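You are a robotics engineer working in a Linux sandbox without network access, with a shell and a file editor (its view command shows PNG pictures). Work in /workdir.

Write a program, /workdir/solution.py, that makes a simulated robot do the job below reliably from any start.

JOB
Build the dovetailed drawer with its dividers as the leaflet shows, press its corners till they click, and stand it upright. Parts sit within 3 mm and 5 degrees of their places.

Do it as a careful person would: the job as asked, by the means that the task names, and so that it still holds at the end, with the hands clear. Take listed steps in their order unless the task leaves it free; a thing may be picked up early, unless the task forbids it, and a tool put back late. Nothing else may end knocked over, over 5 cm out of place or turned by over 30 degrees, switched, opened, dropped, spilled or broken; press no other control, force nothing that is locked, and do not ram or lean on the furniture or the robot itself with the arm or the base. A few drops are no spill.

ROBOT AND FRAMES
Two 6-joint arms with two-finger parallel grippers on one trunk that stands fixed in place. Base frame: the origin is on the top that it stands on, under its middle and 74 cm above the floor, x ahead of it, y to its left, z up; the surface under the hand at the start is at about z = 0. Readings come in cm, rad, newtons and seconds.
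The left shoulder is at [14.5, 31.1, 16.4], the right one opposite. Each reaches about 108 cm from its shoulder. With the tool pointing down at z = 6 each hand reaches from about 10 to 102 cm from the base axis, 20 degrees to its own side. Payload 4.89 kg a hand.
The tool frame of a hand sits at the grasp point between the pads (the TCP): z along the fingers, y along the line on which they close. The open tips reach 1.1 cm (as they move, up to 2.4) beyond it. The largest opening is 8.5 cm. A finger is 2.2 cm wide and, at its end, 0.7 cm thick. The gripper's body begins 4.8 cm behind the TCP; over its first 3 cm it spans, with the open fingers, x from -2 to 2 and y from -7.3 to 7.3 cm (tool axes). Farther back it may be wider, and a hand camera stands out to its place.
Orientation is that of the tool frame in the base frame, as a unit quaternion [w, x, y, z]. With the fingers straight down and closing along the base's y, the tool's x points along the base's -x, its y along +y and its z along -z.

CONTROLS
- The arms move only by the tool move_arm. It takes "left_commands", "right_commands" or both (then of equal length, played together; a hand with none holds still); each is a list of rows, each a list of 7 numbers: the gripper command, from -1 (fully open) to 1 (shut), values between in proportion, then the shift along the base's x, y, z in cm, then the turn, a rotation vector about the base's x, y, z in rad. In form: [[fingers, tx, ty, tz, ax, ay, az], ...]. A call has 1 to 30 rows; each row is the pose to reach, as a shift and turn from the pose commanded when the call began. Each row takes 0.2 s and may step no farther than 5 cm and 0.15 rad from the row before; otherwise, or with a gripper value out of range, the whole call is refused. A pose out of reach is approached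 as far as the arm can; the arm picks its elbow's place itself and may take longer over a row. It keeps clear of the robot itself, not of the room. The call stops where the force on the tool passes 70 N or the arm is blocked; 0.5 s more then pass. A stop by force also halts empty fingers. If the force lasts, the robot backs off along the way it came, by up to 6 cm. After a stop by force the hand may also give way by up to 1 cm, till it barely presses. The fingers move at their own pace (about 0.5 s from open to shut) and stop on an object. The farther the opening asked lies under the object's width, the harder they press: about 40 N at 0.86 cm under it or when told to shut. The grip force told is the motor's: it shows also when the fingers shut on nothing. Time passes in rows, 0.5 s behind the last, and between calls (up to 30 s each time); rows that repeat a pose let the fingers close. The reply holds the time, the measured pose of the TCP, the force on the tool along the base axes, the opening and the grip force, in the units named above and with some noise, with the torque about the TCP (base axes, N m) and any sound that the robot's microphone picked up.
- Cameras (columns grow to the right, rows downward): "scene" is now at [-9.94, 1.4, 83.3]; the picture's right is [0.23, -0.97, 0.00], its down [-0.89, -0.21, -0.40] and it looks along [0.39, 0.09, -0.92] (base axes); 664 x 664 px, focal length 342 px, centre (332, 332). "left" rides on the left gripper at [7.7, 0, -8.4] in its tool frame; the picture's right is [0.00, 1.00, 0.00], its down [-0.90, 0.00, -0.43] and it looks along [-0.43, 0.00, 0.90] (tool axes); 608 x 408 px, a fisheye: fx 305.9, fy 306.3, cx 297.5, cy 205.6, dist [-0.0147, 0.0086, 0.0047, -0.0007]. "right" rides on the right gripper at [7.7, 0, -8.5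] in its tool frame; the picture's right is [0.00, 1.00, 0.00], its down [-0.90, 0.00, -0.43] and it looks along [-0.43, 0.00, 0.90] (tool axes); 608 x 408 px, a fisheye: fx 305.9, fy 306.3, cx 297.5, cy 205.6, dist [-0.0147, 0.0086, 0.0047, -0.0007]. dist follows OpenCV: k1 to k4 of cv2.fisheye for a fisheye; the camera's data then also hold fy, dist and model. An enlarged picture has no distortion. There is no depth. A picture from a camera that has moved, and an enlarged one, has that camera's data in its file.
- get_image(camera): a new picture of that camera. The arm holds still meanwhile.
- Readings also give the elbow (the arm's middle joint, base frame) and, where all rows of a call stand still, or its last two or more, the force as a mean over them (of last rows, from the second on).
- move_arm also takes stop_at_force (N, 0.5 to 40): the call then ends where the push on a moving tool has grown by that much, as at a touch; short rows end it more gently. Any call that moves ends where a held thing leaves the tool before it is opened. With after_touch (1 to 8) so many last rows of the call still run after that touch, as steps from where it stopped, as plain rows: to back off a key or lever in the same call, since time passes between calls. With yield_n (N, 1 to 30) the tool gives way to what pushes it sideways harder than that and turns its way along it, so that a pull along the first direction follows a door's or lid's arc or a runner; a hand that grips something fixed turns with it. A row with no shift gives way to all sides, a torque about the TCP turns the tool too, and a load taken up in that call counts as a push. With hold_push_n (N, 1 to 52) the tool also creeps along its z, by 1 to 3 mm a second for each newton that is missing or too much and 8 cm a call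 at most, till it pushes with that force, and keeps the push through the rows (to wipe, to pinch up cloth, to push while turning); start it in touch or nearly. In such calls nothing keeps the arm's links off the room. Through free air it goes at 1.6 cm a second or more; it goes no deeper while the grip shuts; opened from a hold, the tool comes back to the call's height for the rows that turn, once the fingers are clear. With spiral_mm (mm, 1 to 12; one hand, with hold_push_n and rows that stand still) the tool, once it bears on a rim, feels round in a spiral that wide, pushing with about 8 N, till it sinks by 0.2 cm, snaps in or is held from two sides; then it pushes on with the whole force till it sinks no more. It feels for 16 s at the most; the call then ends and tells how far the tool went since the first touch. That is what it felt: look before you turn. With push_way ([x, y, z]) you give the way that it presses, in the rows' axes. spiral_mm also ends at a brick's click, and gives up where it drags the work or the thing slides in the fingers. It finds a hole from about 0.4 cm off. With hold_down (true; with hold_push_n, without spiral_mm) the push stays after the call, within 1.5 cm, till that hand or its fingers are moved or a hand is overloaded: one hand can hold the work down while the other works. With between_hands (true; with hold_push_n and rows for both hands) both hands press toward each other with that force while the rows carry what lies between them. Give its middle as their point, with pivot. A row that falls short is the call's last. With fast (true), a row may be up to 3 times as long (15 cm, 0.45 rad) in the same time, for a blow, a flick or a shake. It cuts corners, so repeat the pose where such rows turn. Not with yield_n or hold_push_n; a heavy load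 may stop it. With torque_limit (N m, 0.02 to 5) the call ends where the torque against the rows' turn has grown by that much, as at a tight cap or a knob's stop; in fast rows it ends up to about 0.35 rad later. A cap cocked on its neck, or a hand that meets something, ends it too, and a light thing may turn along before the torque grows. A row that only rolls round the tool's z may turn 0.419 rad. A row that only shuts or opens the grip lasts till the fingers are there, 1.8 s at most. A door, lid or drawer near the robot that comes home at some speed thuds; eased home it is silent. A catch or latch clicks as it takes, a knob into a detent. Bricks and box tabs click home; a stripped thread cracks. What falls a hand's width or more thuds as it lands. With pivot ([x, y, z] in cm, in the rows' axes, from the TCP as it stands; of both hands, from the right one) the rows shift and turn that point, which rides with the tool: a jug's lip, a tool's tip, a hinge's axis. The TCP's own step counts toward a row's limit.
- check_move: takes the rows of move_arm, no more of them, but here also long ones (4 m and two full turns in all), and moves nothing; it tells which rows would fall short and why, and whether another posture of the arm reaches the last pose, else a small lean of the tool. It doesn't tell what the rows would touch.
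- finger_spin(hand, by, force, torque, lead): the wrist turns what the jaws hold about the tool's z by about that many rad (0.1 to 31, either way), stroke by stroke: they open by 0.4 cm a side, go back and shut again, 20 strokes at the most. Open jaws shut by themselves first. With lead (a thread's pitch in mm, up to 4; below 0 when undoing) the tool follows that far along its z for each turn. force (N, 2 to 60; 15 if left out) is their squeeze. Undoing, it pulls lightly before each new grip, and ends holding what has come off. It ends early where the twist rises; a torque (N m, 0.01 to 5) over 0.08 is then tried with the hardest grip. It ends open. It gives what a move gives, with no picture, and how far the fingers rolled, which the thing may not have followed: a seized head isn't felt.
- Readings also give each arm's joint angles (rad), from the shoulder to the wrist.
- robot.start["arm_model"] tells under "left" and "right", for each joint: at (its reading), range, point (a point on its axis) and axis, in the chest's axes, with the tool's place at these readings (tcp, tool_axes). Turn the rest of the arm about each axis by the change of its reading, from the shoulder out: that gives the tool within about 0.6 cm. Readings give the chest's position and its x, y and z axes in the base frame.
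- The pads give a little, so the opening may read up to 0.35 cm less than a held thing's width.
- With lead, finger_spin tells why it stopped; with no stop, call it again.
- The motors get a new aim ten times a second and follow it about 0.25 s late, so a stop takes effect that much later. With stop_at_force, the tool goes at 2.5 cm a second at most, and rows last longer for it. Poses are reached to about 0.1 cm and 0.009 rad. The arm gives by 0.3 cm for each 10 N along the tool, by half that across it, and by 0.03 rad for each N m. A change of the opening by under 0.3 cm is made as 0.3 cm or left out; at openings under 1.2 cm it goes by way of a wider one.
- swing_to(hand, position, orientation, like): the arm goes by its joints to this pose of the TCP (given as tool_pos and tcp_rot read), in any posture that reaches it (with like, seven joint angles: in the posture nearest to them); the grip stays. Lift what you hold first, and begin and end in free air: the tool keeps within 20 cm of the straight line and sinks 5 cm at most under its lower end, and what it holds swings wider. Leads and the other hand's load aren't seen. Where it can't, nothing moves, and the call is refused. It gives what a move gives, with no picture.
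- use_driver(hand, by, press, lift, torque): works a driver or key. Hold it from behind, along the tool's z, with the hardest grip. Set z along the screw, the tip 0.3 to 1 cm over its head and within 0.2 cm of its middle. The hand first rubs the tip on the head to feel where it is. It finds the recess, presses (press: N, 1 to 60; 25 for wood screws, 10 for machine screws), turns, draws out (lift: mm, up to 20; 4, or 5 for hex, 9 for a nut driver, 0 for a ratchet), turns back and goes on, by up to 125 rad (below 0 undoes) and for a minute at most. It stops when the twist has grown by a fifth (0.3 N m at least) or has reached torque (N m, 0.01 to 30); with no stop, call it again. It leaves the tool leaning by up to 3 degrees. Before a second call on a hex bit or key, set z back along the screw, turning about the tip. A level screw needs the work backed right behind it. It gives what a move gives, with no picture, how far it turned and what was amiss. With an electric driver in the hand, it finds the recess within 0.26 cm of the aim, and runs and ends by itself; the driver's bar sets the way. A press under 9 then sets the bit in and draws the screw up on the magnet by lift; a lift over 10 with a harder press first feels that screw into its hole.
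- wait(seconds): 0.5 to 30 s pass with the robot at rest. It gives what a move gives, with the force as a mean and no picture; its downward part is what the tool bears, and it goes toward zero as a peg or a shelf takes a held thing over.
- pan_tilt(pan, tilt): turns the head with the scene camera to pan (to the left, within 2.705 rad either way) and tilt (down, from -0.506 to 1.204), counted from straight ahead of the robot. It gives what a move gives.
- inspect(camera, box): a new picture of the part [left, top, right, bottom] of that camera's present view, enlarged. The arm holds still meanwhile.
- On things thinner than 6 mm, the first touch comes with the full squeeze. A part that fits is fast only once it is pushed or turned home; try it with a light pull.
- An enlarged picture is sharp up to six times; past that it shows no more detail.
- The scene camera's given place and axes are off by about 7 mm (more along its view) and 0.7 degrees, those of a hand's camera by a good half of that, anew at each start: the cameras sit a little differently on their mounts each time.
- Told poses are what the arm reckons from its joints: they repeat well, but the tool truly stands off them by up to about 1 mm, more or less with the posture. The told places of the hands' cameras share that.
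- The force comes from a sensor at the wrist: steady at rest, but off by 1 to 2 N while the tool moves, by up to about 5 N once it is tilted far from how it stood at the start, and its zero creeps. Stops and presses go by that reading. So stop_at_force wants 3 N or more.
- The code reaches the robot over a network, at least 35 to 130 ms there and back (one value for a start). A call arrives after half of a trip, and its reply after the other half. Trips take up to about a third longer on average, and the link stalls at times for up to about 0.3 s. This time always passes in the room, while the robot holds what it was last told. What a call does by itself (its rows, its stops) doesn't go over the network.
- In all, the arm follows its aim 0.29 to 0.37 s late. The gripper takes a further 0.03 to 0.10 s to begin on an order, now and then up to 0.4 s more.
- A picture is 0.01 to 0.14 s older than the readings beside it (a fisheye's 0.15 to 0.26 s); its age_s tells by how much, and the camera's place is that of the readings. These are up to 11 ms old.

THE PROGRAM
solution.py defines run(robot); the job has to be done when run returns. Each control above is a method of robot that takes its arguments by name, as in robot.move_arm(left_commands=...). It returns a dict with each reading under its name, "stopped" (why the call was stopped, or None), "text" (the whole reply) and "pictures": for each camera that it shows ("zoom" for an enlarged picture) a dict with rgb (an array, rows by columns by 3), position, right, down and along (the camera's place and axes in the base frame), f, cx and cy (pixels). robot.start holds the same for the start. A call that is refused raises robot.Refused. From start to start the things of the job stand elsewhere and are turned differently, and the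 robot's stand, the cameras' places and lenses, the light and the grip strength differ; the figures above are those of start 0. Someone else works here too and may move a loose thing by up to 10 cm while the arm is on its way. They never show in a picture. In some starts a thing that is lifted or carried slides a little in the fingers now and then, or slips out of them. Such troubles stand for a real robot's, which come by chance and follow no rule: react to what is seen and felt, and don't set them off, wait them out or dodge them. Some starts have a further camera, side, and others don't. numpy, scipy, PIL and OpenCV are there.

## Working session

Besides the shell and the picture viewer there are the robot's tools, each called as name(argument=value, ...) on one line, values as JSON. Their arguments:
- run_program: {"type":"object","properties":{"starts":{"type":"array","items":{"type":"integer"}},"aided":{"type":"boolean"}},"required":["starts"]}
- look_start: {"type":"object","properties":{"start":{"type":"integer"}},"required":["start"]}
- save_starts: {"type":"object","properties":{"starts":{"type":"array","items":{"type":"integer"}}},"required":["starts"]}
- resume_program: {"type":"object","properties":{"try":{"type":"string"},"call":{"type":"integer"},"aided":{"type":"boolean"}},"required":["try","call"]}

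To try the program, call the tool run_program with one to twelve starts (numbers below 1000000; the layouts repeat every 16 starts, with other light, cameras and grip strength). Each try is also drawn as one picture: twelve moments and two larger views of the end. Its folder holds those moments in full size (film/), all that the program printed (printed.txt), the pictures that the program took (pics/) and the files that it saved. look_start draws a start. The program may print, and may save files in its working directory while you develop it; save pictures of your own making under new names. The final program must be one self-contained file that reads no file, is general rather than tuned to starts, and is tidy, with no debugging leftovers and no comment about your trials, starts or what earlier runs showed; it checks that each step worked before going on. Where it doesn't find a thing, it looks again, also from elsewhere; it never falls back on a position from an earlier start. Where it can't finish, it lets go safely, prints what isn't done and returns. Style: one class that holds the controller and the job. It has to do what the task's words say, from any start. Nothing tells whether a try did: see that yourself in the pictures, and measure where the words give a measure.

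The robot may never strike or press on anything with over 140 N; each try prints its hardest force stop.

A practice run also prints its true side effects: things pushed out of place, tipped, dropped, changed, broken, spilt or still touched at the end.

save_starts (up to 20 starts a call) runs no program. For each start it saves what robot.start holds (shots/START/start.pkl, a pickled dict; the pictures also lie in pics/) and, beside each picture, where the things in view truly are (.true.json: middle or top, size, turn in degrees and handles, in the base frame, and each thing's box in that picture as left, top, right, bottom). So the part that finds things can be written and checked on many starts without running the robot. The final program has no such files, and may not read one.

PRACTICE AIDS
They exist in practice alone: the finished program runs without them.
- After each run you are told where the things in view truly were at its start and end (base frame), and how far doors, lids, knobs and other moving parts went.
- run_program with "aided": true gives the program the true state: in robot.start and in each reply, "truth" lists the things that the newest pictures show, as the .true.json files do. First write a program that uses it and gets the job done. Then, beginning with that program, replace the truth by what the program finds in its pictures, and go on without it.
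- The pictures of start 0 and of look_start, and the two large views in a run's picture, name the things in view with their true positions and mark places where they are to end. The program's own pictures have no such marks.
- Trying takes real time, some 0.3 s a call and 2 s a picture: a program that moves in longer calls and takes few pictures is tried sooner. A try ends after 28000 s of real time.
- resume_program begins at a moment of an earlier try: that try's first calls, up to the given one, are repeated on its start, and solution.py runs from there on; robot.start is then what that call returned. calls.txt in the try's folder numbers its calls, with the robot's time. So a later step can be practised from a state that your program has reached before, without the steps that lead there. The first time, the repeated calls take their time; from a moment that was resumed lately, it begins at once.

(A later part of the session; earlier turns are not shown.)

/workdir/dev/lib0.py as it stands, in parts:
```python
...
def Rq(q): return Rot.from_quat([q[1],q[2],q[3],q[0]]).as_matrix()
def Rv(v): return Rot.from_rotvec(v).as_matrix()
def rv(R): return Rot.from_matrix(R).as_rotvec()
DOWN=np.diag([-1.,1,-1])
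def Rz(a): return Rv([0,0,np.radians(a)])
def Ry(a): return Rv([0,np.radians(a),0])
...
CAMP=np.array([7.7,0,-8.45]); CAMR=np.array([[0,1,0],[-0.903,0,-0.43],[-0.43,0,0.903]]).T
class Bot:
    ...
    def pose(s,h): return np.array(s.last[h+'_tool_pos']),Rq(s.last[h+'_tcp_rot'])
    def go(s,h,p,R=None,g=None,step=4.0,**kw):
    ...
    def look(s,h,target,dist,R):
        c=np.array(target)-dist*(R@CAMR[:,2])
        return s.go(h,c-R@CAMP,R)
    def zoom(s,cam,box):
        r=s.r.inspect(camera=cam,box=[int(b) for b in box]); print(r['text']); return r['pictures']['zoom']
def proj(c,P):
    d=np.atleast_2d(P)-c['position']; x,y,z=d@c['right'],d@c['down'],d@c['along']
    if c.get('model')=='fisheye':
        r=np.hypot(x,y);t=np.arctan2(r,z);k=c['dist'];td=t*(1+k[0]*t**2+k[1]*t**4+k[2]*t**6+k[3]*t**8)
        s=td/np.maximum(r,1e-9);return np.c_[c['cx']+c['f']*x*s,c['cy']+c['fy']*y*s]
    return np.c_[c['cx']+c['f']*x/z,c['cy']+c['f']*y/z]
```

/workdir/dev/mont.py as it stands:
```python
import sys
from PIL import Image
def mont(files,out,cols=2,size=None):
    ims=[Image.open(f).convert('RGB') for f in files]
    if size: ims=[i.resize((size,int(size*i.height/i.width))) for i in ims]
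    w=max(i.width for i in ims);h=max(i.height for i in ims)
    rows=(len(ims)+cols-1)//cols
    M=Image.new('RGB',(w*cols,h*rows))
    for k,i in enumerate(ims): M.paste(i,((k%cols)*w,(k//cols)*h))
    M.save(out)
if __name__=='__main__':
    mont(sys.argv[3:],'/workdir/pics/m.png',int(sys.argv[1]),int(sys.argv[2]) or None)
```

View /workdir/pics/m.png

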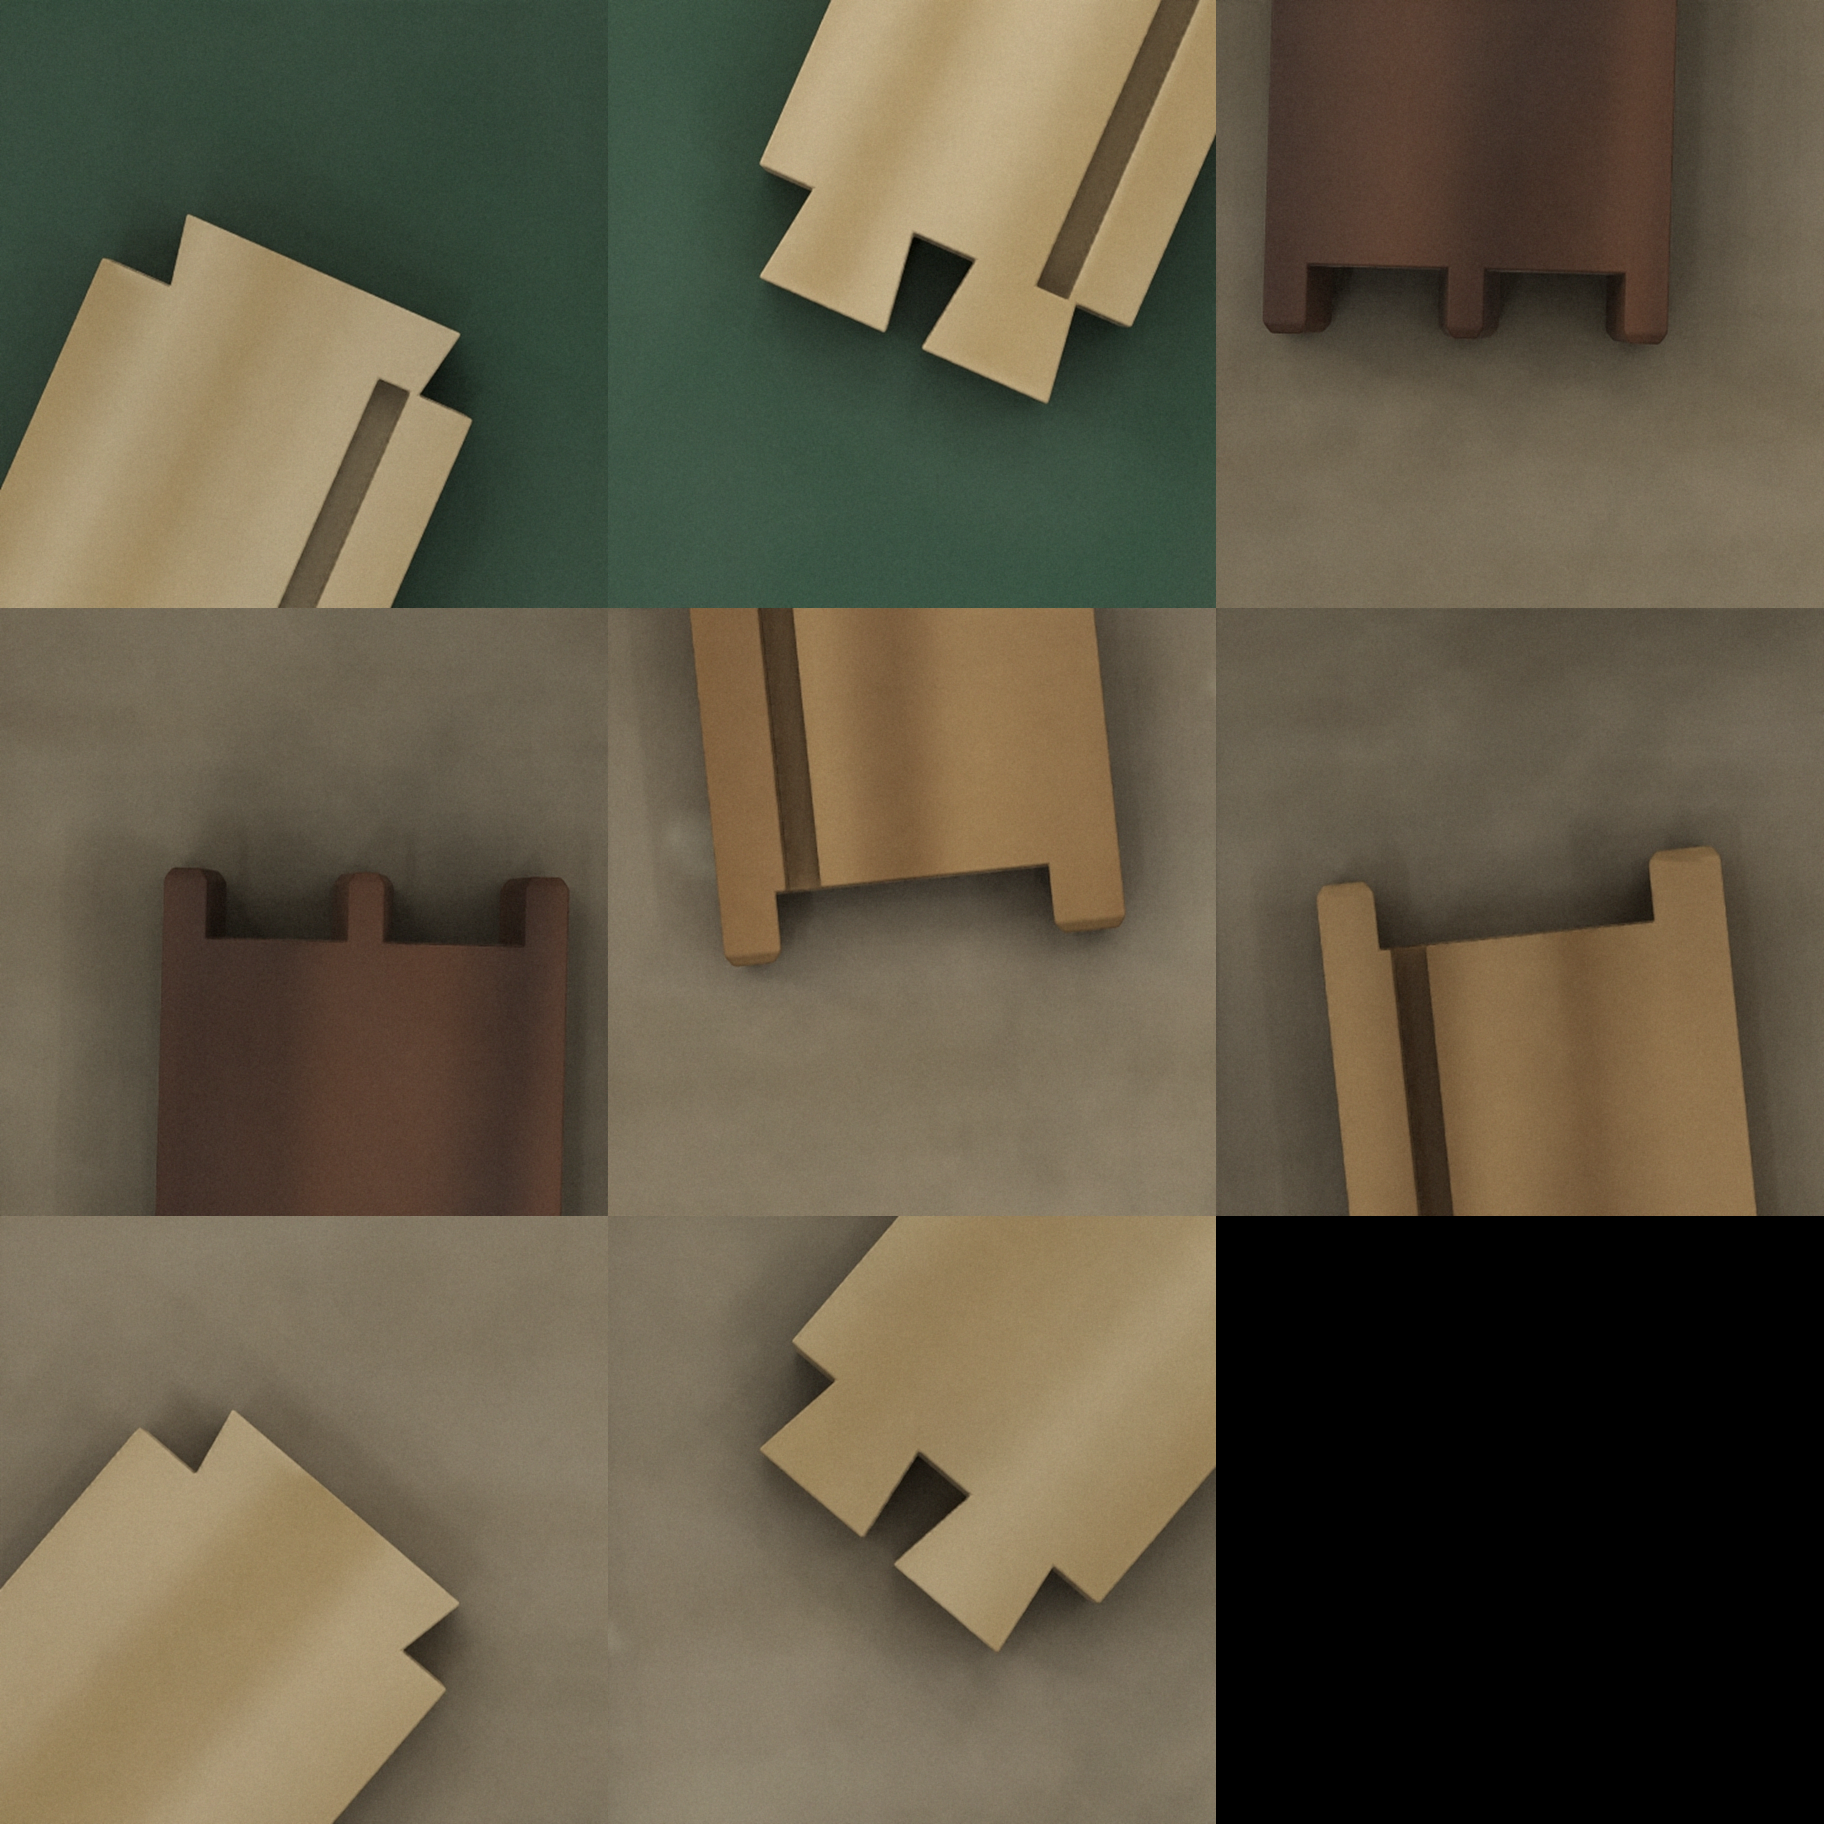

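```bash
cd /workdir; cat >> dev/lib0.py <<'EOF'
def shots(b,h,pts,half=60):
    p,R=b.pose(h)
    c=dict(b.r.start['pictures'][h]); c['position']=p+R@CAMP; M=R@CAMR; c['right'],c['down'],c['along']=M.T
    for p in pts:
        u,v=proj(c,np.array(p))[0]
        b.zoom(h,[max(0,u-half),max(0,v-half),min(608,u+half),min(408,v+half)])
def ends(c,yaw,L,z):
    d=np.array([np.cos(np.radians(yaw)),np.sin(np.radians(yaw)),0]);c=np.array([c[0],c[1],z]);return c+d*L,c-d*L
EOF
cat > solution.py <<'EOF'
import sys,os
sys.path.insert(0,'/workdir/dev')
from lib0 import *
def run(robot):
    b=Bot(robot)
    b.go('right',[35,-20,32])
    b.go('left',[36,43,25])
    # ends of the back and front, obliquely
    for p in [ends([29.2,40.9],6,9,.5)[0],ends([30.4,31.5],4,9,.7)[0]]:
        b.look('left',p,22,Ry(70)@DOWN)
        shots(b,'left',[p],52)
    b.go('left',[36,43,20],Ry(25)@DOWN)
    p=np.array([29.2,40.9,1]); b.look('left',p,22,Ry(25.5)@DOWN); shots(b,'left',[p],70)
    p=np.array([30.4,31.5,1.4]); b.look('left',p,22,Ry(25.5)@DOWN); shots(b,'left',[p],70)
    b.go('left',[36,43,20],Ry(25)@DOWN)
    b.look('left',p,24,Rz(90)@Ry(65)@DOWN); shots(b,'left',[p],70)
    b.go('left',[36,43,30],DOWN)
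    # bottom
    e=ends([45.4,-27.3],101,9.4,18.6)
    for p in e:
        b.look('right',p,21,Rz(11)@Ry(-20)@DOWN); shots(b,'right',[p],50)
    b.go('right',[30,-27,30],DOWN)
    b.look('right',[45,-27.3,6],27,Rz(11)@Ry(-20)@DOWN); shots(b,'right',[[45,-27.3,4]],130)
    b.go('right',[30,-20,25],DOWN)
    for p in [ends([21.6,-16],13,9,4.8)[0],ends([21.6,-16],13,3,4.8)[0]]:
        b.look('right',p,22,Rz(13)@Ry(25.5)@DOWN); shots(b,'right',[p],52)
    b.go('right',[25,-20,25],DOWN)
    p=ends([21.2,-14.1],13,6,3)[0]
    b.look('right',p,24,Rz(-77)@Ry(-20)@DOWN); shots(b,'right',[p],75)
    b.go('right',[25,-20,25],DOWN)
    p=ends([23.7,-25.2],13,5,3)[0]
    b.look('right',p,24,Rz(103)@Ry(-20)@DOWN); shots(b,'right',[p],75)
EOF
```

```text
(no output)
```

run_program(starts=[0])

```text
start 0: the program ran to its end; ended at 44 s after 33 calls; force stops 0; side effects: none; picture: runs/006_start0/film.png
truly, at the start (base frame, cm): left drawer side middle [31.9, 9.3, 0.7], turned 156.0 degrees; drawer bottom middle [45.2, -27.3, 9.9], turned 101.0 degrees; long divider middle [21.2, -14.1, 2.9], turned 13.0 degrees; short divider middle [22.8, -21.5, 2.9], turned 13.0 degrees; long divider middle [22.0, -17.8, 2.9], turned 13.0 degrees; short divider middle [23.7, -25.2, 2.9], turned 13.0 degrees; drawer front middle [30.4, 31.5, 1.5], turned -86.0 degrees; drawer back middle [29.2, 40.9, 0.5], turned -84.0 degrees; right drawer side middle [25.7, 57.0, 0.5], turned 140.0 degrees; drawer leaflet middle [62.9, 20.1, 13.3], turned -76.0 degrees; bottom holder middle [45.0, -27.3, 1.7], turned 11.0 degrees; carpenter pencil middle [70.0, 52.0, 0.4], turned 75.0 degrees; board holder middle [22.4, -19.6, 1.4], turned -77.0 degrees
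truly, at the end (base frame, cm): left drawer side middle [31.9, 9.3, 0.7], turned 156.0 degrees; drawer bottom middle [45.2, -27.3, 9.9], turned 101.0 degrees; long divider middle [21.2, -14.1, 2.9], turned 13.0 degrees; short divider middle [22.8, -21.5, 2.9], turned 13.0 degrees; long divider middle [22.0, -17.8, 2.9], turned 13.0 degrees; short divider middle [23.7, -25.2, 2.9], turned 13.0 degrees; drawer front middle [30.4, 31.5, 1.5], turned -86.0 degrees; drawer back middle [29.2, 40.9, 0.5], turned -84.0 degrees; right drawer side middle [25.7, 57.0, 0.5], turned 140.0 degrees; board holder middle [22.4, -19.6, 1.4], turned -77.0 degrees; bottom holder middle [45.0, -27.3, 1.7], turned 11.0 degrees
475, 1.721, -0.33] []
left go [32.53 40.9  12.06] err [-0.03 -0.07  0.05] [ 0.001  0.001 -0.006] [-0.339, -0.199, 0.0, 2.306, 1.684, 1.717, -0.312] []
4.18 times; it has an f, cx and cy of its own
left go [33.73 31.5  12.46] err [ 0.05  0.   -0.03] [0.004 0.001 0.001] [-0.075, -0.129, 0.0, 2.234, 1.662, 1.606, -0.065] []
4.18 times; it has an f, cx and cy of its own
left go [36 43 20] err [-0.04  0.06  0.04] [-0.006 -0.001  0.001] [-0.37, -0.204, 0.0, 2.086, 1.473, 1.717, -0.34] []
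left go [30.4  42.38  9.36] err [-0.   -0.02 -0.05] [-0.003  0.     0.   ] [-1.157, 0.026, 0.0, 2.436, 1.358, 1.197, 0.182] []
4.18 times; it has an f, cx and cy of its own
left go [36 43 30] err [ 0.01 -0.02  0.05] [ 0.    -0.002  0.002] [-0.496, -0.553, 0.0, 2.082, 1.531, 1.571, -0.494] []
right go [ 38.85 -19.    28.02] err [-0.03 -0.01  0.03] [-0.001  0.002 -0.001] [0.291, -0.438, 0.0, 2.201, 2.108, 1.604, 0.094] []
5.96 times; it has an f, cx and cy of its own
right go [ 42.44 -37.45  28.02] err [ 0.05  0.01 -0.02] [0.005 0.    0.   ] [-0.387, -0.583, 0.0, 2.257, 1.967, 1.379, -0.55] []
5.97 times; it has an f, cx and cy of its own
right go [ 30 -27  30] err [-0.04 -0.01 -0.02] [-0.006 -0.004 -0.002] [0.072, -0.606, 0.0, 2.105, 1.503, 1.576, 0.073] []
right go [ 36.04 -29.04  19.63] err [-0.    0.08  0.02] [-0.003  0.005  0.007] [-0.089, -0.665, 0.0, 2.512, 2.176, 1.477, -0.272] []
2.00 times; it has an f, cx and cy of its own
right go [ 30 -20  25] err [ 0.04 -0.1  -0.01] [ 0.002 -0.004 -0.002] [0.314, -0.473, 0.0, 2.175, 1.705, 1.571, 0.316] []
right go [ 33.61 -13.23  15.86] err [ 0.01  0.05 -0.08] [-0.003  0.001 -0.002] [0.414, 0.065, 0.0, 1.953, 1.578, 1.492, 0.173] []
5.73 times; it has an f, cx and cy of its own
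right go [ 27.76 -14.58  15.86] err [-0.01  0.03  0.01] [ 0.001 -0.002  0.005] [0.44, -0.07, 0.0, 2.086, 1.583, 1.48, 0.188] []
5.73 times; it has an f, cx and cy of its own
right go [ 25 -20  25] err [ 0.01 -0.04  0.04] [ 0.002 -0.004 -0.008] [0.377, -0.585, 0.0, 2.222, 1.642, 1.571, 0.384] []
right go [25.48 -5.95 14.53] err [ 0.02 -0.   -0.02] [ 0.004  0.004 -0.   ] [0.902, 0.04, 0.0, 2.047, 1.866, 1.836, 2.274] []
3.88 times; it has an f, cx and cy of its own
right go [ 25 -20  25] err [ 0.    0.04 -0.01] [ 0.006 -0.004  0.006] [0.377, -0.585, 0.0, 2.225, 1.644, 1.566, 0.372] []
right go [ 30.14 -30.88  14.53] err [-0.03 -0.08 -0.03] [ 0.002 -0.003 -0.003] [-0.429, -0.627, 0.0, 2.494, 1.651, 1.292, -2.255] []
3.88 times; it has an f, cx and cy of its own
```

```bash
cd /workdir/runs/006_start0/pics; python3 /workdir/dev/mont.py 3 0 *_zoom.png
```

```text
(no output)
```

View /workdir/pics/m.png

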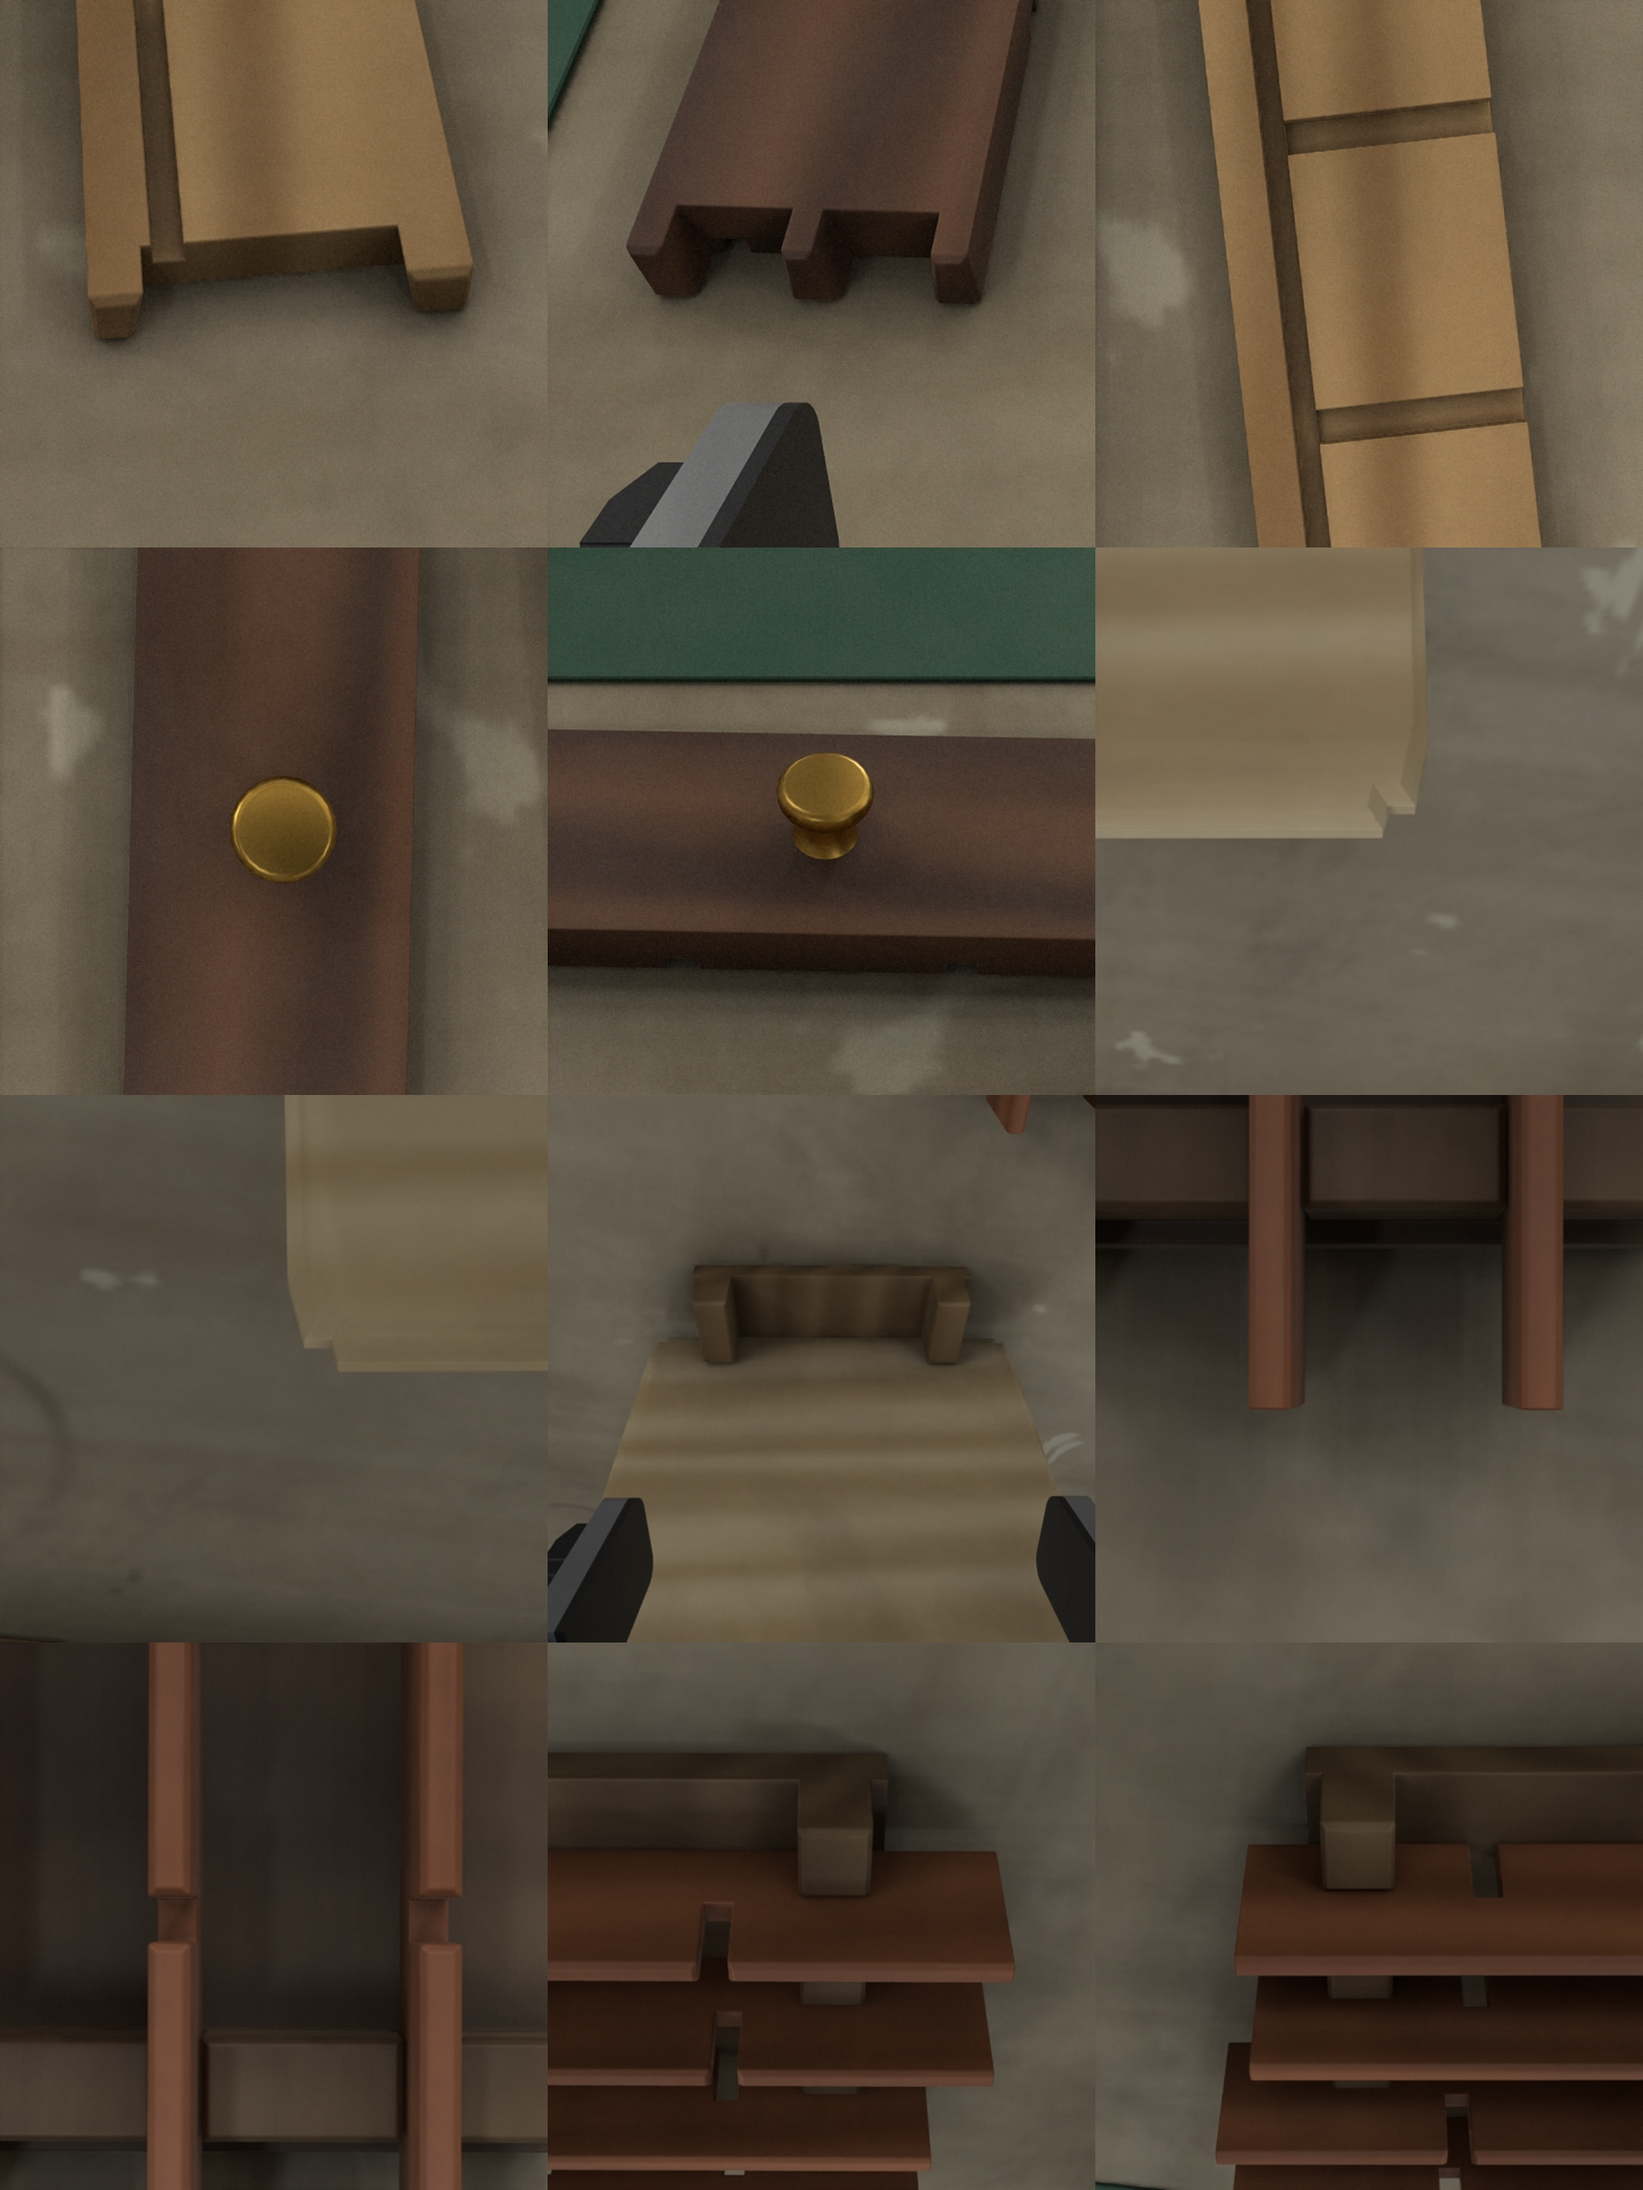

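```bash
cd /workdir; cat > solution.py <<'EOF'
import sys,os
sys.path.insert(0,'/workdir/dev')
from lib0 import *
def run(robot):
    b=Bot(robot)
    h='left'
    b.go(h,[30,25,25],Rz(-25)@Ry(-45)@DOWN)
    r=robot.wait(seconds=1)
    p0=np.array(r[h+'_tool_pos']);R0=Rq(r[h+'_tcp_rot'])
    cp=np.zeros(3);cR=np.eye(3)
    def show(t,r):
        print(t.ljust(14),r['clock'],np.round(np.array(r[h+'_tool_pos'])-p0-cp,2),np.round(rv(Rq(r[h+'_tcp_rot'])@R0.T@cR.T)*1000).astype(int),r[h+'_joint angles'][:2],r[h+'_joint angles'][3:],r[h+'_force'])
    def mv(d,w=(0,0,0),n=1,rep=0,**kw):
        nonlocal cp,cR
        d=np.array(d,float);w=np.array(w,float)
        rows=[[-1,*map(float,d*(i+1)/n),*map(float,w*(i+1)/n)] for i in range(n)]
        rows+=rows[-1:]*rep
        r=robot.move_arm(left_commands=rows,**kw);cp=cp+d;cR=Rv(w)@cR
        show(str(d)+str(w) if w.any() else str(d),r)
    mv([0,0,-8],n=2); show('wait',robot.wait(seconds=.5)); show('wait',robot.wait(seconds=2))
    mv([0,0,0]);mv([0,0,0],rep=5)
    for i in range(3): mv([0.02,0,0])
    for i in range(3): mv([0,-0.05,0])
    for i in range(4): mv([0,0,-0.3])
    for i in range(3): mv([0,0,0],[0,0.002,0])
    for i in range(2): mv([0,0,0],[0,-0.005,0])
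    mv([0,0,-1.5],n=8);mv([0,0,1.5],n=8);mv([0,0,-1.5],n=8,stop_at_force=10)
    mv([0,8,0],n=2,rep=5);mv([0,-8,0],n=10)
EOF
```

```text
(no output)
```

run_program(starts=[0])

```text
start 0: the program ran to its end; ended at 35 s after 27 calls; force stops 0; side effects: none; picture: runs/007_start0/film.png
truly, at the start (base frame, cm): left drawer side middle [31.9, 9.3, 0.7], turned 156.0 degrees; drawer bottom middle [45.2, -27.3, 9.9], turned 101.0 degrees; long divider middle [21.2, -14.1, 2.9], turned 13.0 degrees; short divider middle [22.8, -21.5, 2.9], turned 13.0 degrees; long divider middle [22.0, -17.8, 2.9], turned 13.0 degrees; short divider middle [23.7, -25.2, 2.9], turned 13.0 degrees; drawer front middle [30.4, 31.5, 1.5], turned -86.0 degrees; drawer back middle [29.2, 40.9, 0.5], turned -84.0 degrees; right drawer side middle [25.7, 57.0, 0.5], turned 140.0 degrees; drawer leaflet middle [62.9, 20.1, 13.3], turned -76.0 degrees; bottom holder middle [45.0, -27.3, 1.7], turned 11.0 degrees; carpenter pencil middle [70.0, 52.0, 0.4], turned 75.0 degrees; board holder middle [22.4, -19.6, 1.4], turned -77.0 degrees
truly, at the end (base frame, cm): left drawer side middle [31.9, 9.3, 0.7], turned 156.0 degrees; drawer bottom middle [45.2, -27.3, 9.9], turned 101.0 degrees; long divider middle [21.2, -14.1, 2.9], turned 13.0 degrees; short divider middle [22.8, -21.5, 2.9], turned 13.0 degrees; long divider middle [22.0, -17.8, 2.9], turned 13.0 degrees; short divider middle [23.7, -25.2, 2.9], turned 13.0 degrees; drawer front middle [30.4, 31.5, 1.5], turned -86.0 degrees; drawer back middle [29.2, 40.9, 0.5], turned -84.0 degrees; right drawer side middle [25.7, 57.0, 0.5], turned 140.0 degrees; drawer leaflet middle [62.9, 20.1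, 13.3], turned -76.0 degrees; bottom holder middle [45.0, -27.3, 1.7], turned 11.0 degrees; board holder middle [22.4, -19.6, 1.4], turned -77.0 degrees
]     11.0 [0.07 0.   4.75] [ 0 -2  0] [-0.698, -0.946] [2.489, 1.815, 1.127, -0.915] [-0.2, -0.1, 0.1]
[0.02 0.   0.  ] 11.8 [0.05 0.   4.75] [ 0 -2  0] [-0.698, -0.946] [2.489, 1.815, 1.127, -0.915] [-0.3, 0.3, 0.3]
[0.02 0.   0.  ] 12.7 [0.03 0.   4.75] [ 0 -2  0] [-0.698, -0.946] [2.489, 1.815, 1.127, -0.915] [-0.2, 0.3, -0.1]
[0.02 0.   0.  ] 13.6 [0.01 0.   4.75] [ 0 -2  0] [-0.698, -0.946] [2.489, 1.815, 1.127, -0.915] [0.0, -0.1, -0.2]
[ 0.   -0.05  0.  ] 14.5 [ 0.02 -0.03  4.72] [ 0 -2  0] [-0.691, -0.944] [2.491, 1.82, 1.129, -0.908] [-0.7, 0.2, -0.6]
[ 0.   -0.05  0.  ] 15.4 [0.02 0.03 4.73] [ 0 -2  0] [-0.693, -0.944] [2.491, 1.82, 1.129, -0.908] [-0.3, 0.3, -0.8]
[ 0.   -0.05  0.  ] 16.3 [ 0.03 -0.04  4.7 ] [ 0 -2  0] [-0.686, -0.942] [2.491, 1.826, 1.131, -0.901] [-0.2, -0.3, -1.0]
[ 0.   0.  -0.3] 17.2 [ 0.03 -0.04  4.75] [ 0 -2  0] [-0.686, -0.942] [2.498, 1.833, 1.131, -0.901] [-0.9, 0.0, -0.4]
[ 0.   0.  -0.3] 18.1 [ 0.07 -0.03  4.75] [ 0 -2  0] [-0.686, -0.942] [2.505, 1.84, 1.131, -0.901] [-0.3, -0.4, -0.5]
[ 0.   0.  -0.3] 18.9 [ 0.05 -0.05  4.79] [ 0 -2  0] [-0.686, -0.942] [2.512, 1.847, 1.131, -0.901] [-1.4, -0.2, -0.6]
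[ 0.   0.  -0.3] 19.8 [ 0.08 -0.04  4.8 ] [ 0 -2  0] [-0.686, -0.942] [2.52, 1.855, 1.131, -0.901] [-1.1, -0.1, 0.3]
[0. 0. 0.][0.    0.002 0.   ] 20.7 [ 0.08 -0.04  4.8 ] [ 0 -4  0] [-0.686, -0.942] [2.52, 1.855, 1.131, -0.901] [-0.6, -0.3, 0.0]
[0. 0. 0.][0.    0.002 0.   ] 21.6 [ 0.08 -0.04  4.8 ] [ 0 -6  0] [-0.686, -0.942] [2.52, 1.855, 1.131, -0.901] [-0.6, 0.0, 0.0]
[0. 0. 0.][0.    0.002 0.   ] 22.5 [ 0.08 -0.04  4.8 ] [ 0 -8  0] [-0.686, -0.942] [2.52, 1.855, 1.131, -0.901] [-0.8, 0.1, -0.2]
[0. 0. 0.][ 0.    -0.005  0.   ] 23.4 [ 0.08 -0.04  4.8 ] [ 0 -3  0] [-0.686, -0.942] [2.52, 1.855, 1.131, -0.901] [-0.7, -0.2, 0.1]
[0. 0. 0.][ 0.    -0.005  0.   ] 24.2 [ 0.08 -0.04  4.8 ] [0 2 0] [-0.686, -0.942] [2.52, 1.855, 1.131, -0.901] [-0.8, -0.1, 0.2]
[ 0.   0.  -1.5] 26.5 [ 0.08 -0.04  4.72] [0 2 0] [-0.684, -0.939] [2.559, 1.897, 1.131, -0.901] [-1.7, 0.7, -0.4]
[0.  0.  1.5]  28.8 [ 0.03 -0.04  4.78] [0 2 0] [-0.684, -0.942] [2.52, 1.855, 1.131, -0.899] [-1.2, -0.5, 0.0]
[ 0.   0.  -1.5] 31.1 [ 0.07 -0.04  4.72] [0 2 0] [-0.684, -0.939] [2.559, 1.897, 1.131, -0.899] [-1.4, 0.1, 0.1]
[0. 8. 0.]     32.0 [ 0.06 -8.04  4.72] [0 2 0] [-0.684, -0.939] [2.559, 1.897, 1.131, -0.899] [-1.3, -0.4, 0.2]
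[ 0. -8.  0.]  34.7 [ 0.02 -8.05  4.78] [ 1 -4  1] [-0.225, -0.798] [2.578, 2.229, 1.297, -0.44] [-1.1, 0.2, -1.3]
```

```bash
cd /workdir; cat runs/007_start0/printed.txt
```

```text
left go [30 25 25] err [ 6.72 11.76  2.21] [0.06  0.268 0.144] [-0.698, -0.941, 0.0, 2.407, 1.74, 1.127, -0.913] []
[ 0.  0. -8.]  4.6 [0.08 0.02 4.78] [ 0 -2  0] [-0.7, -0.946] [2.489, 1.815, 1.126, -0.916] [-0.1, 0.5, 0.0]
wait           5.6 [0.07 0.   4.75] [ 0 -2  0] [-0.698, -0.946] [2.489, 1.815, 1.127, -0.915] [-0.2, 0.1, 0.1]
wait           8.2 [0.07 0.   4.75] [ 0 -2  0] [-0.698, -0.946] [2.489, 1.815, 1.127, -0.915] [0.2, 0.2, 0.0]
[0. 0. 0.]     9.1 [0.07 0.   4.75] [ 0 -2  0] [-0.698, -0.946] [2.489, 1.815, 1.127, -0.915] [-0.4, 0.4, -0.2]
[0. 0. 0.]     11.0 [0.07 0.   4.75] [ 0 -2  0] [-0.698, -0.946] [2.489, 1.815, 1.127, -0.915] [-0.2, -0.1, 0.1]
[0.02 0.   0.  ] 11.8 [0.05 0.   4.75] [ 0 -2  0] [-0.698, -0.946] [2.489, 1.815, 1.127, -0.915] [-0.3, 0.3, 0.3]
[0.02 0.   0.  ] 12.7 [0.03 0.   4.75] [ 0 -2  0] [-0.698, -0.946] [2.489, 1.815, 1.127, -0.915] [-0.2, 0.3, -0.1]
[0.02 0.   0.  ] 13.6 [0.01 0.   4.75] [ 0 -2  0] [-0.698, -0.946] [2.489, 1.815, 1.127, -0.915] [0.0, -0.1, -0.2]
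[ 0.   -0.05  0.  ] 14.5 [ 0.02 -0.03  4.72] [ 0 -2  0] [-0.691, -0.944] [2.491, 1.82, 1.129, -0.908] [-0.7, 0.2, -0.6]
[ 0.   -0.05  0.  ] 15.4 [0.02 0.03 4.73] [ 0 -2  0] [-0.693, -0.944] [2.491, 1.82, 1.129, -0.908] [-0.3, 0.3, -0.8]
[ 0.   -0.05  0.  ] 16.3 [ 0.03 -0.04  4.7 ] [ 0 -2  0] [-0.686, -0.942] [2.491, 1.826, 1.131, -0.901] [-0.2, -0.3, -1.0]
[ 0.   0.  -0.3] 17.2 [ 0.03 -0.04  4.75] [ 0 -2  0] [-0.686, -0.942] [2.498, 1.833, 1.131, -0.901] [-0.9, 0.0, -0.4]
[ 0.   0.  -0.3] 18.1 [ 0.07 -0.03  4.75] [ 0 -2  0] [-0.686, -0.942] [2.505, 1.84, 1.131, -0.901] [-0.3, -0.4, -0.5]
[ 0.   0.  -0.3] 18.9 [ 0.05 -0.05  4.79] [ 0 -2  0] [-0.686, -0.942] [2.512, 1.847, 1.131, -0.901] [-1.4, -0.2, -0.6]
[ 0.   0.  -0.3] 19.8 [ 0.08 -0.04  4.8 ] [ 0 -2  0] [-0.686, -0.942] [2.52, 1.855, 1.131, -0.901] [-1.1, -0.1, 0.3]
[0. 0. 0.][0.    0.002 0.   ] 20.7 [ 0.08 -0.04  4.8 ] [ 0 -4  0] [-0.686, -0.942] [2.52, 1.855, 1.131, -0.901] [-0.6, -0.3, 0.0]
[0. 0. 0.][0.    0.002 0.   ] 21.6 [ 0.08 -0.04  4.8 ] [ 0 -6  0] [-0.686, -0.942] [2.52, 1.855, 1.131, -0.901] [-0.6, 0.0, 0.0]
[0. 0. 0.][0.    0.002 0.   ] 22.5 [ 0.08 -0.04  4.8 ] [ 0 -8  0] [-0.686, -0.942] [2.52, 1.855, 1.131, -0.901] [-0.8, 0.1, -0.2]
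[0. 0. 0.][ 0.    -0.005  0.   ] 23.4 [ 0.08 -0.04  4.8 ] [ 0 -3  0] [-0.686, -0.942] [2.52, 1.855, 1.131, -0.901] [-0.7, -0.2, 0.1]
[0. 0. 0.][ 0.    -0.005  0.   ] 24.2 [ 0.08 -0.04  4.8 ] [0 2 0] [-0.686, -0.942] [2.52, 1.855, 1.131, -0.901] [-0.8, -0.1, 0.2]
[ 0.   0.  -1.5] 26.5 [ 0.08 -0.04  4.72] [0 2 0] [-0.684, -0.939] [2.559, 1.897, 1.131, -0.901] [-1.7, 0.7, -0.4]
[0.  0.  1.5]  28.8 [ 0.03 -0.04  4.78] [0 2 0] [-0.684, -0.942] [2.52, 1.855, 1.131, -0.899] [-1.2, -0.5, 0.0]
[ 0.   0.  -1.5] 31.1 [ 0.07 -0.04  4.72] [0 2 0] [-0.684, -0.939] [2.559, 1.897, 1.131, -0.899] [-1.4, 0.1, 0.1]
[0. 8. 0.]     32.0 [ 0.06 -8.04  4.72] [0 2 0] [-0.684, -0.939] [2.559, 1.897, 1.131, -0.899] [-1.3, -0.4, 0.2]
[ 0. -8.  0.]  34.7 [ 0.02 -8.05  4.78] [ 1 -4  1] [-0.225, -0.798] [2.578, 2.229, 1.297, -0.44] [-1.1, 0.2, -1.3]
```

```bash
cd /workdir; cat > solution.py <<'EOF'
import sys,os,pickle
sys.path.insert(0,'/workdir/dev')
from lib0 import *
def run(robot):
    b=Bot(robot)
    h='left'
    p,R=b.pose(h)
    def chk(pt,Rt):
        r=robot.check_move(left_commands=[[-1,*map(float,np.array(pt)-p),*map(float,rv(Rt@R.T))]])
        print(pt,{k:v for k,v in r.items() if k!='pictures'})
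    chk([30,25,25],Rz(-25)@Ry(-45)@DOWN)
    chk([30,10,15],Rz(-25)@Ry(-45)@DOWN)
    chk([130,10,15],DOWN)
    chk([30,10,-15],DOWN)
    b.go('right',[35,-30,30])
    b.go(h,[35,15,25],DOWN)
    r=robot.wait(seconds=1)
    p0=np.array([35,15,25.]);R0=DOWN
    cp=np.zeros(3);cR=np.eye(3)
    def show(t,r):
        print(t.ljust(30),r['clock'],np.round(np.array(r[h+'_tool_pos'])-p0-cp,2),np.round(rv(Rq(r[h+'_tcp_rot'])@R0.T@cR.T)*1000).astype(int),r[h+'_force'])
    def mv(d,w=(0,0,0),n=1,rep=0,**kw):
        nonlocal cp,cR
        d=np.array(d,float);w=np.array(w,float)
        rows=[[-1,*map(float,d*(i+1)/n),*map(float,w*(i+1)/n)] for i in range(n)]
        rows+=rows[-1:]*rep
        r=robot.move_arm(left_commands=rows,**kw);cp=cp+d;cR=Rv(w)@cR
        show(str(d)+str(w) if w.any() else str(d),r)
    show('',r)
    for i in range(12): mv([0.02,0,0])
    for i in range(12): mv([-0.02,0,0])
    for i in range(10): mv([0,0.02,0])
    for i in range(12): mv([0,0,0],[0.002,0,0])
    for i in range(12): mv([0,0,0],[-0.002,0,0])
    for i in range(8): mv([0,0,0],[0,0.003,0])
    for i in range(8): mv([0,0,-0.3])
    for i in range(4): mv([0,0,-1],n=3)
EOF
```

```text
(no output)
```

run_program(starts=[0])

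```text
start 0: the program ran to its end; ended at 78 s after 85 calls; force stops 0; side effects: none; picture: runs/008_start0/film.png
truly, at the start (base frame, cm): left drawer side middle [31.9, 9.3, 0.7], turned 156.0 degrees; drawer bottom middle [45.2, -27.3, 9.9], turned 101.0 degrees; long divider middle [21.2, -14.1, 2.9], turned 13.0 degrees; short divider middle [22.8, -21.5, 2.9], turned 13.0 degrees; long divider middle [22.0, -17.8, 2.9], turned 13.0 degrees; short divider middle [23.7, -25.2, 2.9], turned 13.0 degrees; drawer front middle [30.4, 31.5, 1.5], turned -86.0 degrees; drawer back middle [29.2, 40.9, 0.5], turned -84.0 degrees; right drawer side middle [25.7, 57.0, 0.5], turned 140.0 degrees; drawer leaflet middle [62.9, 20.1, 13.3], turned -76.0 degrees; bottom holder middle [45.0, -27.3, 1.7], turned 11.0 degrees; carpenter pencil middle [70.0, 52.0, 0.4], turned 75.0 degrees; board holder middle [22.4, -19.6, 1.4], turned -77.0 degrees
truly, at the end (base frame, cm): left drawer side middle [31.9, 9.3, 0.7], turned 156.0 degrees; drawer bottom middle [45.2, -27.3, 9.9], turned 101.0 degrees; long divider middle [21.2, -14.1, 2.9], turned 13.0 degrees; short divider middle [22.8, -21.5, 2.9], turned 13.0 degrees; long divider middle [22.0, -17.8, 2.9], turned 13.0 degrees; short divider middle [23.7, -25.2, 2.9], turned 13.0 degrees; drawer front middle [30.4, 31.5, 1.5], turned -86.0 degrees; drawer back middle [29.2, 40.9, 0.5], turned -84.0 degrees; right drawer side middle [25.7, 57.0, 0.5], turned 140.0 degrees; drawer leaflet middle [62.9, 20.1, 13.3], turned -76.0 degrees; bottom holder middle [45.0, -27.3, 1.7], turned 11.0 degrees; board holder middle [22.4, -19.6, 1.4], turned -77.0 degrees
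[-0.7, 0.4, -0.5]
[0. 0. 0.][-0.002  0.     0.   ] 50.9 [-0.05  0.03  0.  ] [-2 -4  0] [-0.8, 1.4, -0.1]
[0. 0. 0.][-0.002  0.     0.   ] 51.8 [-0.06  0.02 -0.01] [ 0 -4  0] [-0.8, 1.4, -0.3]
[0. 0. 0.][-0.002  0.     0.   ] 52.7 [-0.06  0.02 -0.01] [ 2 -4  0] [-0.7, 1.7, 0.1]
[0. 0. 0.][-0.002  0.     0.   ] 53.5 [-0.06  0.02 -0.01] [ 4 -4  0] [-0.5, 1.6, -0.3]
[0. 0. 0.][-0.002  0.     0.   ] 54.4 [-0.06  0.02 -0.01] [ 6 -4  0] [-0.7, 1.4, 0.1]
[0. 0. 0.][-0.002  0.     0.   ] 55.3 [-0.04  0.04 -0.01] [0 2 0] [-0.2, 0.7, -0.2]
[0. 0. 0.][-0.002  0.     0.   ] 56.2 [-0.04  0.03 -0.01] [2 2 0] [-0.1, 0.7, -0.2]
[0. 0. 0.][-0.002  0.     0.   ] 57.1 [-0.04  0.03 -0.01] [4 2 0] [-0.3, 0.8, -0.2]
[0. 0. 0.][-0.002  0.     0.   ] 58.0 [-0.04  0.04 -0.01] [-4  0  0] [-0.7, 0.5, 0.4]
[0. 0. 0.][-0.002  0.     0.   ] 58.9 [-0.04  0.04 -0.01] [-2  0  0] [-1.1, 0.2, 0.1]
[0. 0. 0.][0.    0.003 0.   ]  59.7 [-0.04  0.04 -0.01] [-2 -3  0] [-1.0, 0.3, 0.3]
[0. 0. 0.][0.    0.003 0.   ]  60.6 [-0.04  0.04 -0.01] [-4  0  0] [-0.2, 1.3, -0.4]
[0. 0. 0.][0.    0.003 0.   ]  61.5 [-0.03  0.04 -0.01] [-4 -3  0] [0.0, 1.4, -0.5]
[0. 0. 0.][0.    0.003 0.   ]  62.4 [-0.03  0.04 -0.01] [-4 -6  0] [0.1, 1.2, -0.5]
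[0. 0. 0.][0.    0.003 0.   ]  63.3 [-0.03  0.04 -0.02] [-4 -9  0] [0.2, 1.0, -0.7]
[0. 0. 0.][0.    0.003 0.   ]  64.2 [-0.03  0.04 -0.03] [4 2 0] [-0.3, 0.6, -0.6]
[0. 0. 0.][0.    0.003 0.   ]  65.0 [-0.02  0.04 -0.02] [ 4 -3  0] [-0.6, 0.8, -0.4]
[0. 0. 0.][0.    0.003 0.   ]  65.9 [-0.01  0.04 -0.02] [2 2 0] [-0.3, 0.8, -0.7]
[ 0.   0.  -0.3]               66.8 [ 0.    0.04 -0.04] [2 4 0] [-0.5, 0.6, -0.5]
[ 0.   0.  -0.3]               67.7 [0.   0.05 0.03] [2 2 0] [-1.1, 0.2, 0.0]
[ 0.   0.  -0.3]               68.6 [ 0.01  0.03 -0.01] [2 2 0] [-0.1, 1.1, -0.5]
[ 0.   0.  -0.3]               69.5 [-0.01  0.06 -0.01] [2 4 0] [0.1, 1.0, -0.1]
[ 0.   0.  -0.3]               70.3 [ 0.    0.06 -0.04] [2 4 0] [-0.1, 0.4, -0.1]
[ 0.   0.  -0.3]               71.2 [0.01 0.04 0.03] [2 2 0] [0.7, 0.7, -0.6]
[ 0.   0.  -0.3]               72.1 [ 0.01  0.03 -0.03] [2 2 0] [0.5, 1.1, 0.3]
[ 0.   0.  -0.3]               73.0 [0.   0.04 0.01] [2 2 0] [-0.7, 1.0, 0.0]
[ 0.  0. -1.]                  74.3 [0.01 0.03 0.02] [2 2 0] [-0.3, 0.4, -0.2]
[ 0.  0. -1.]                  75.5 [0.01 0.06 0.  ] [2 4 0] [-0.6, 0.6, -0.7]
[ 0.  0. -1.]                  76.8 [0.03 0.05 0.  ] [2 2 0] [0.1, 1.4, 0.4]
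[ 0.  0. -1.]                  78.1 [0.   0.05 0.06] [2 2 0] [-0.1, 0.6, -0.5]
```

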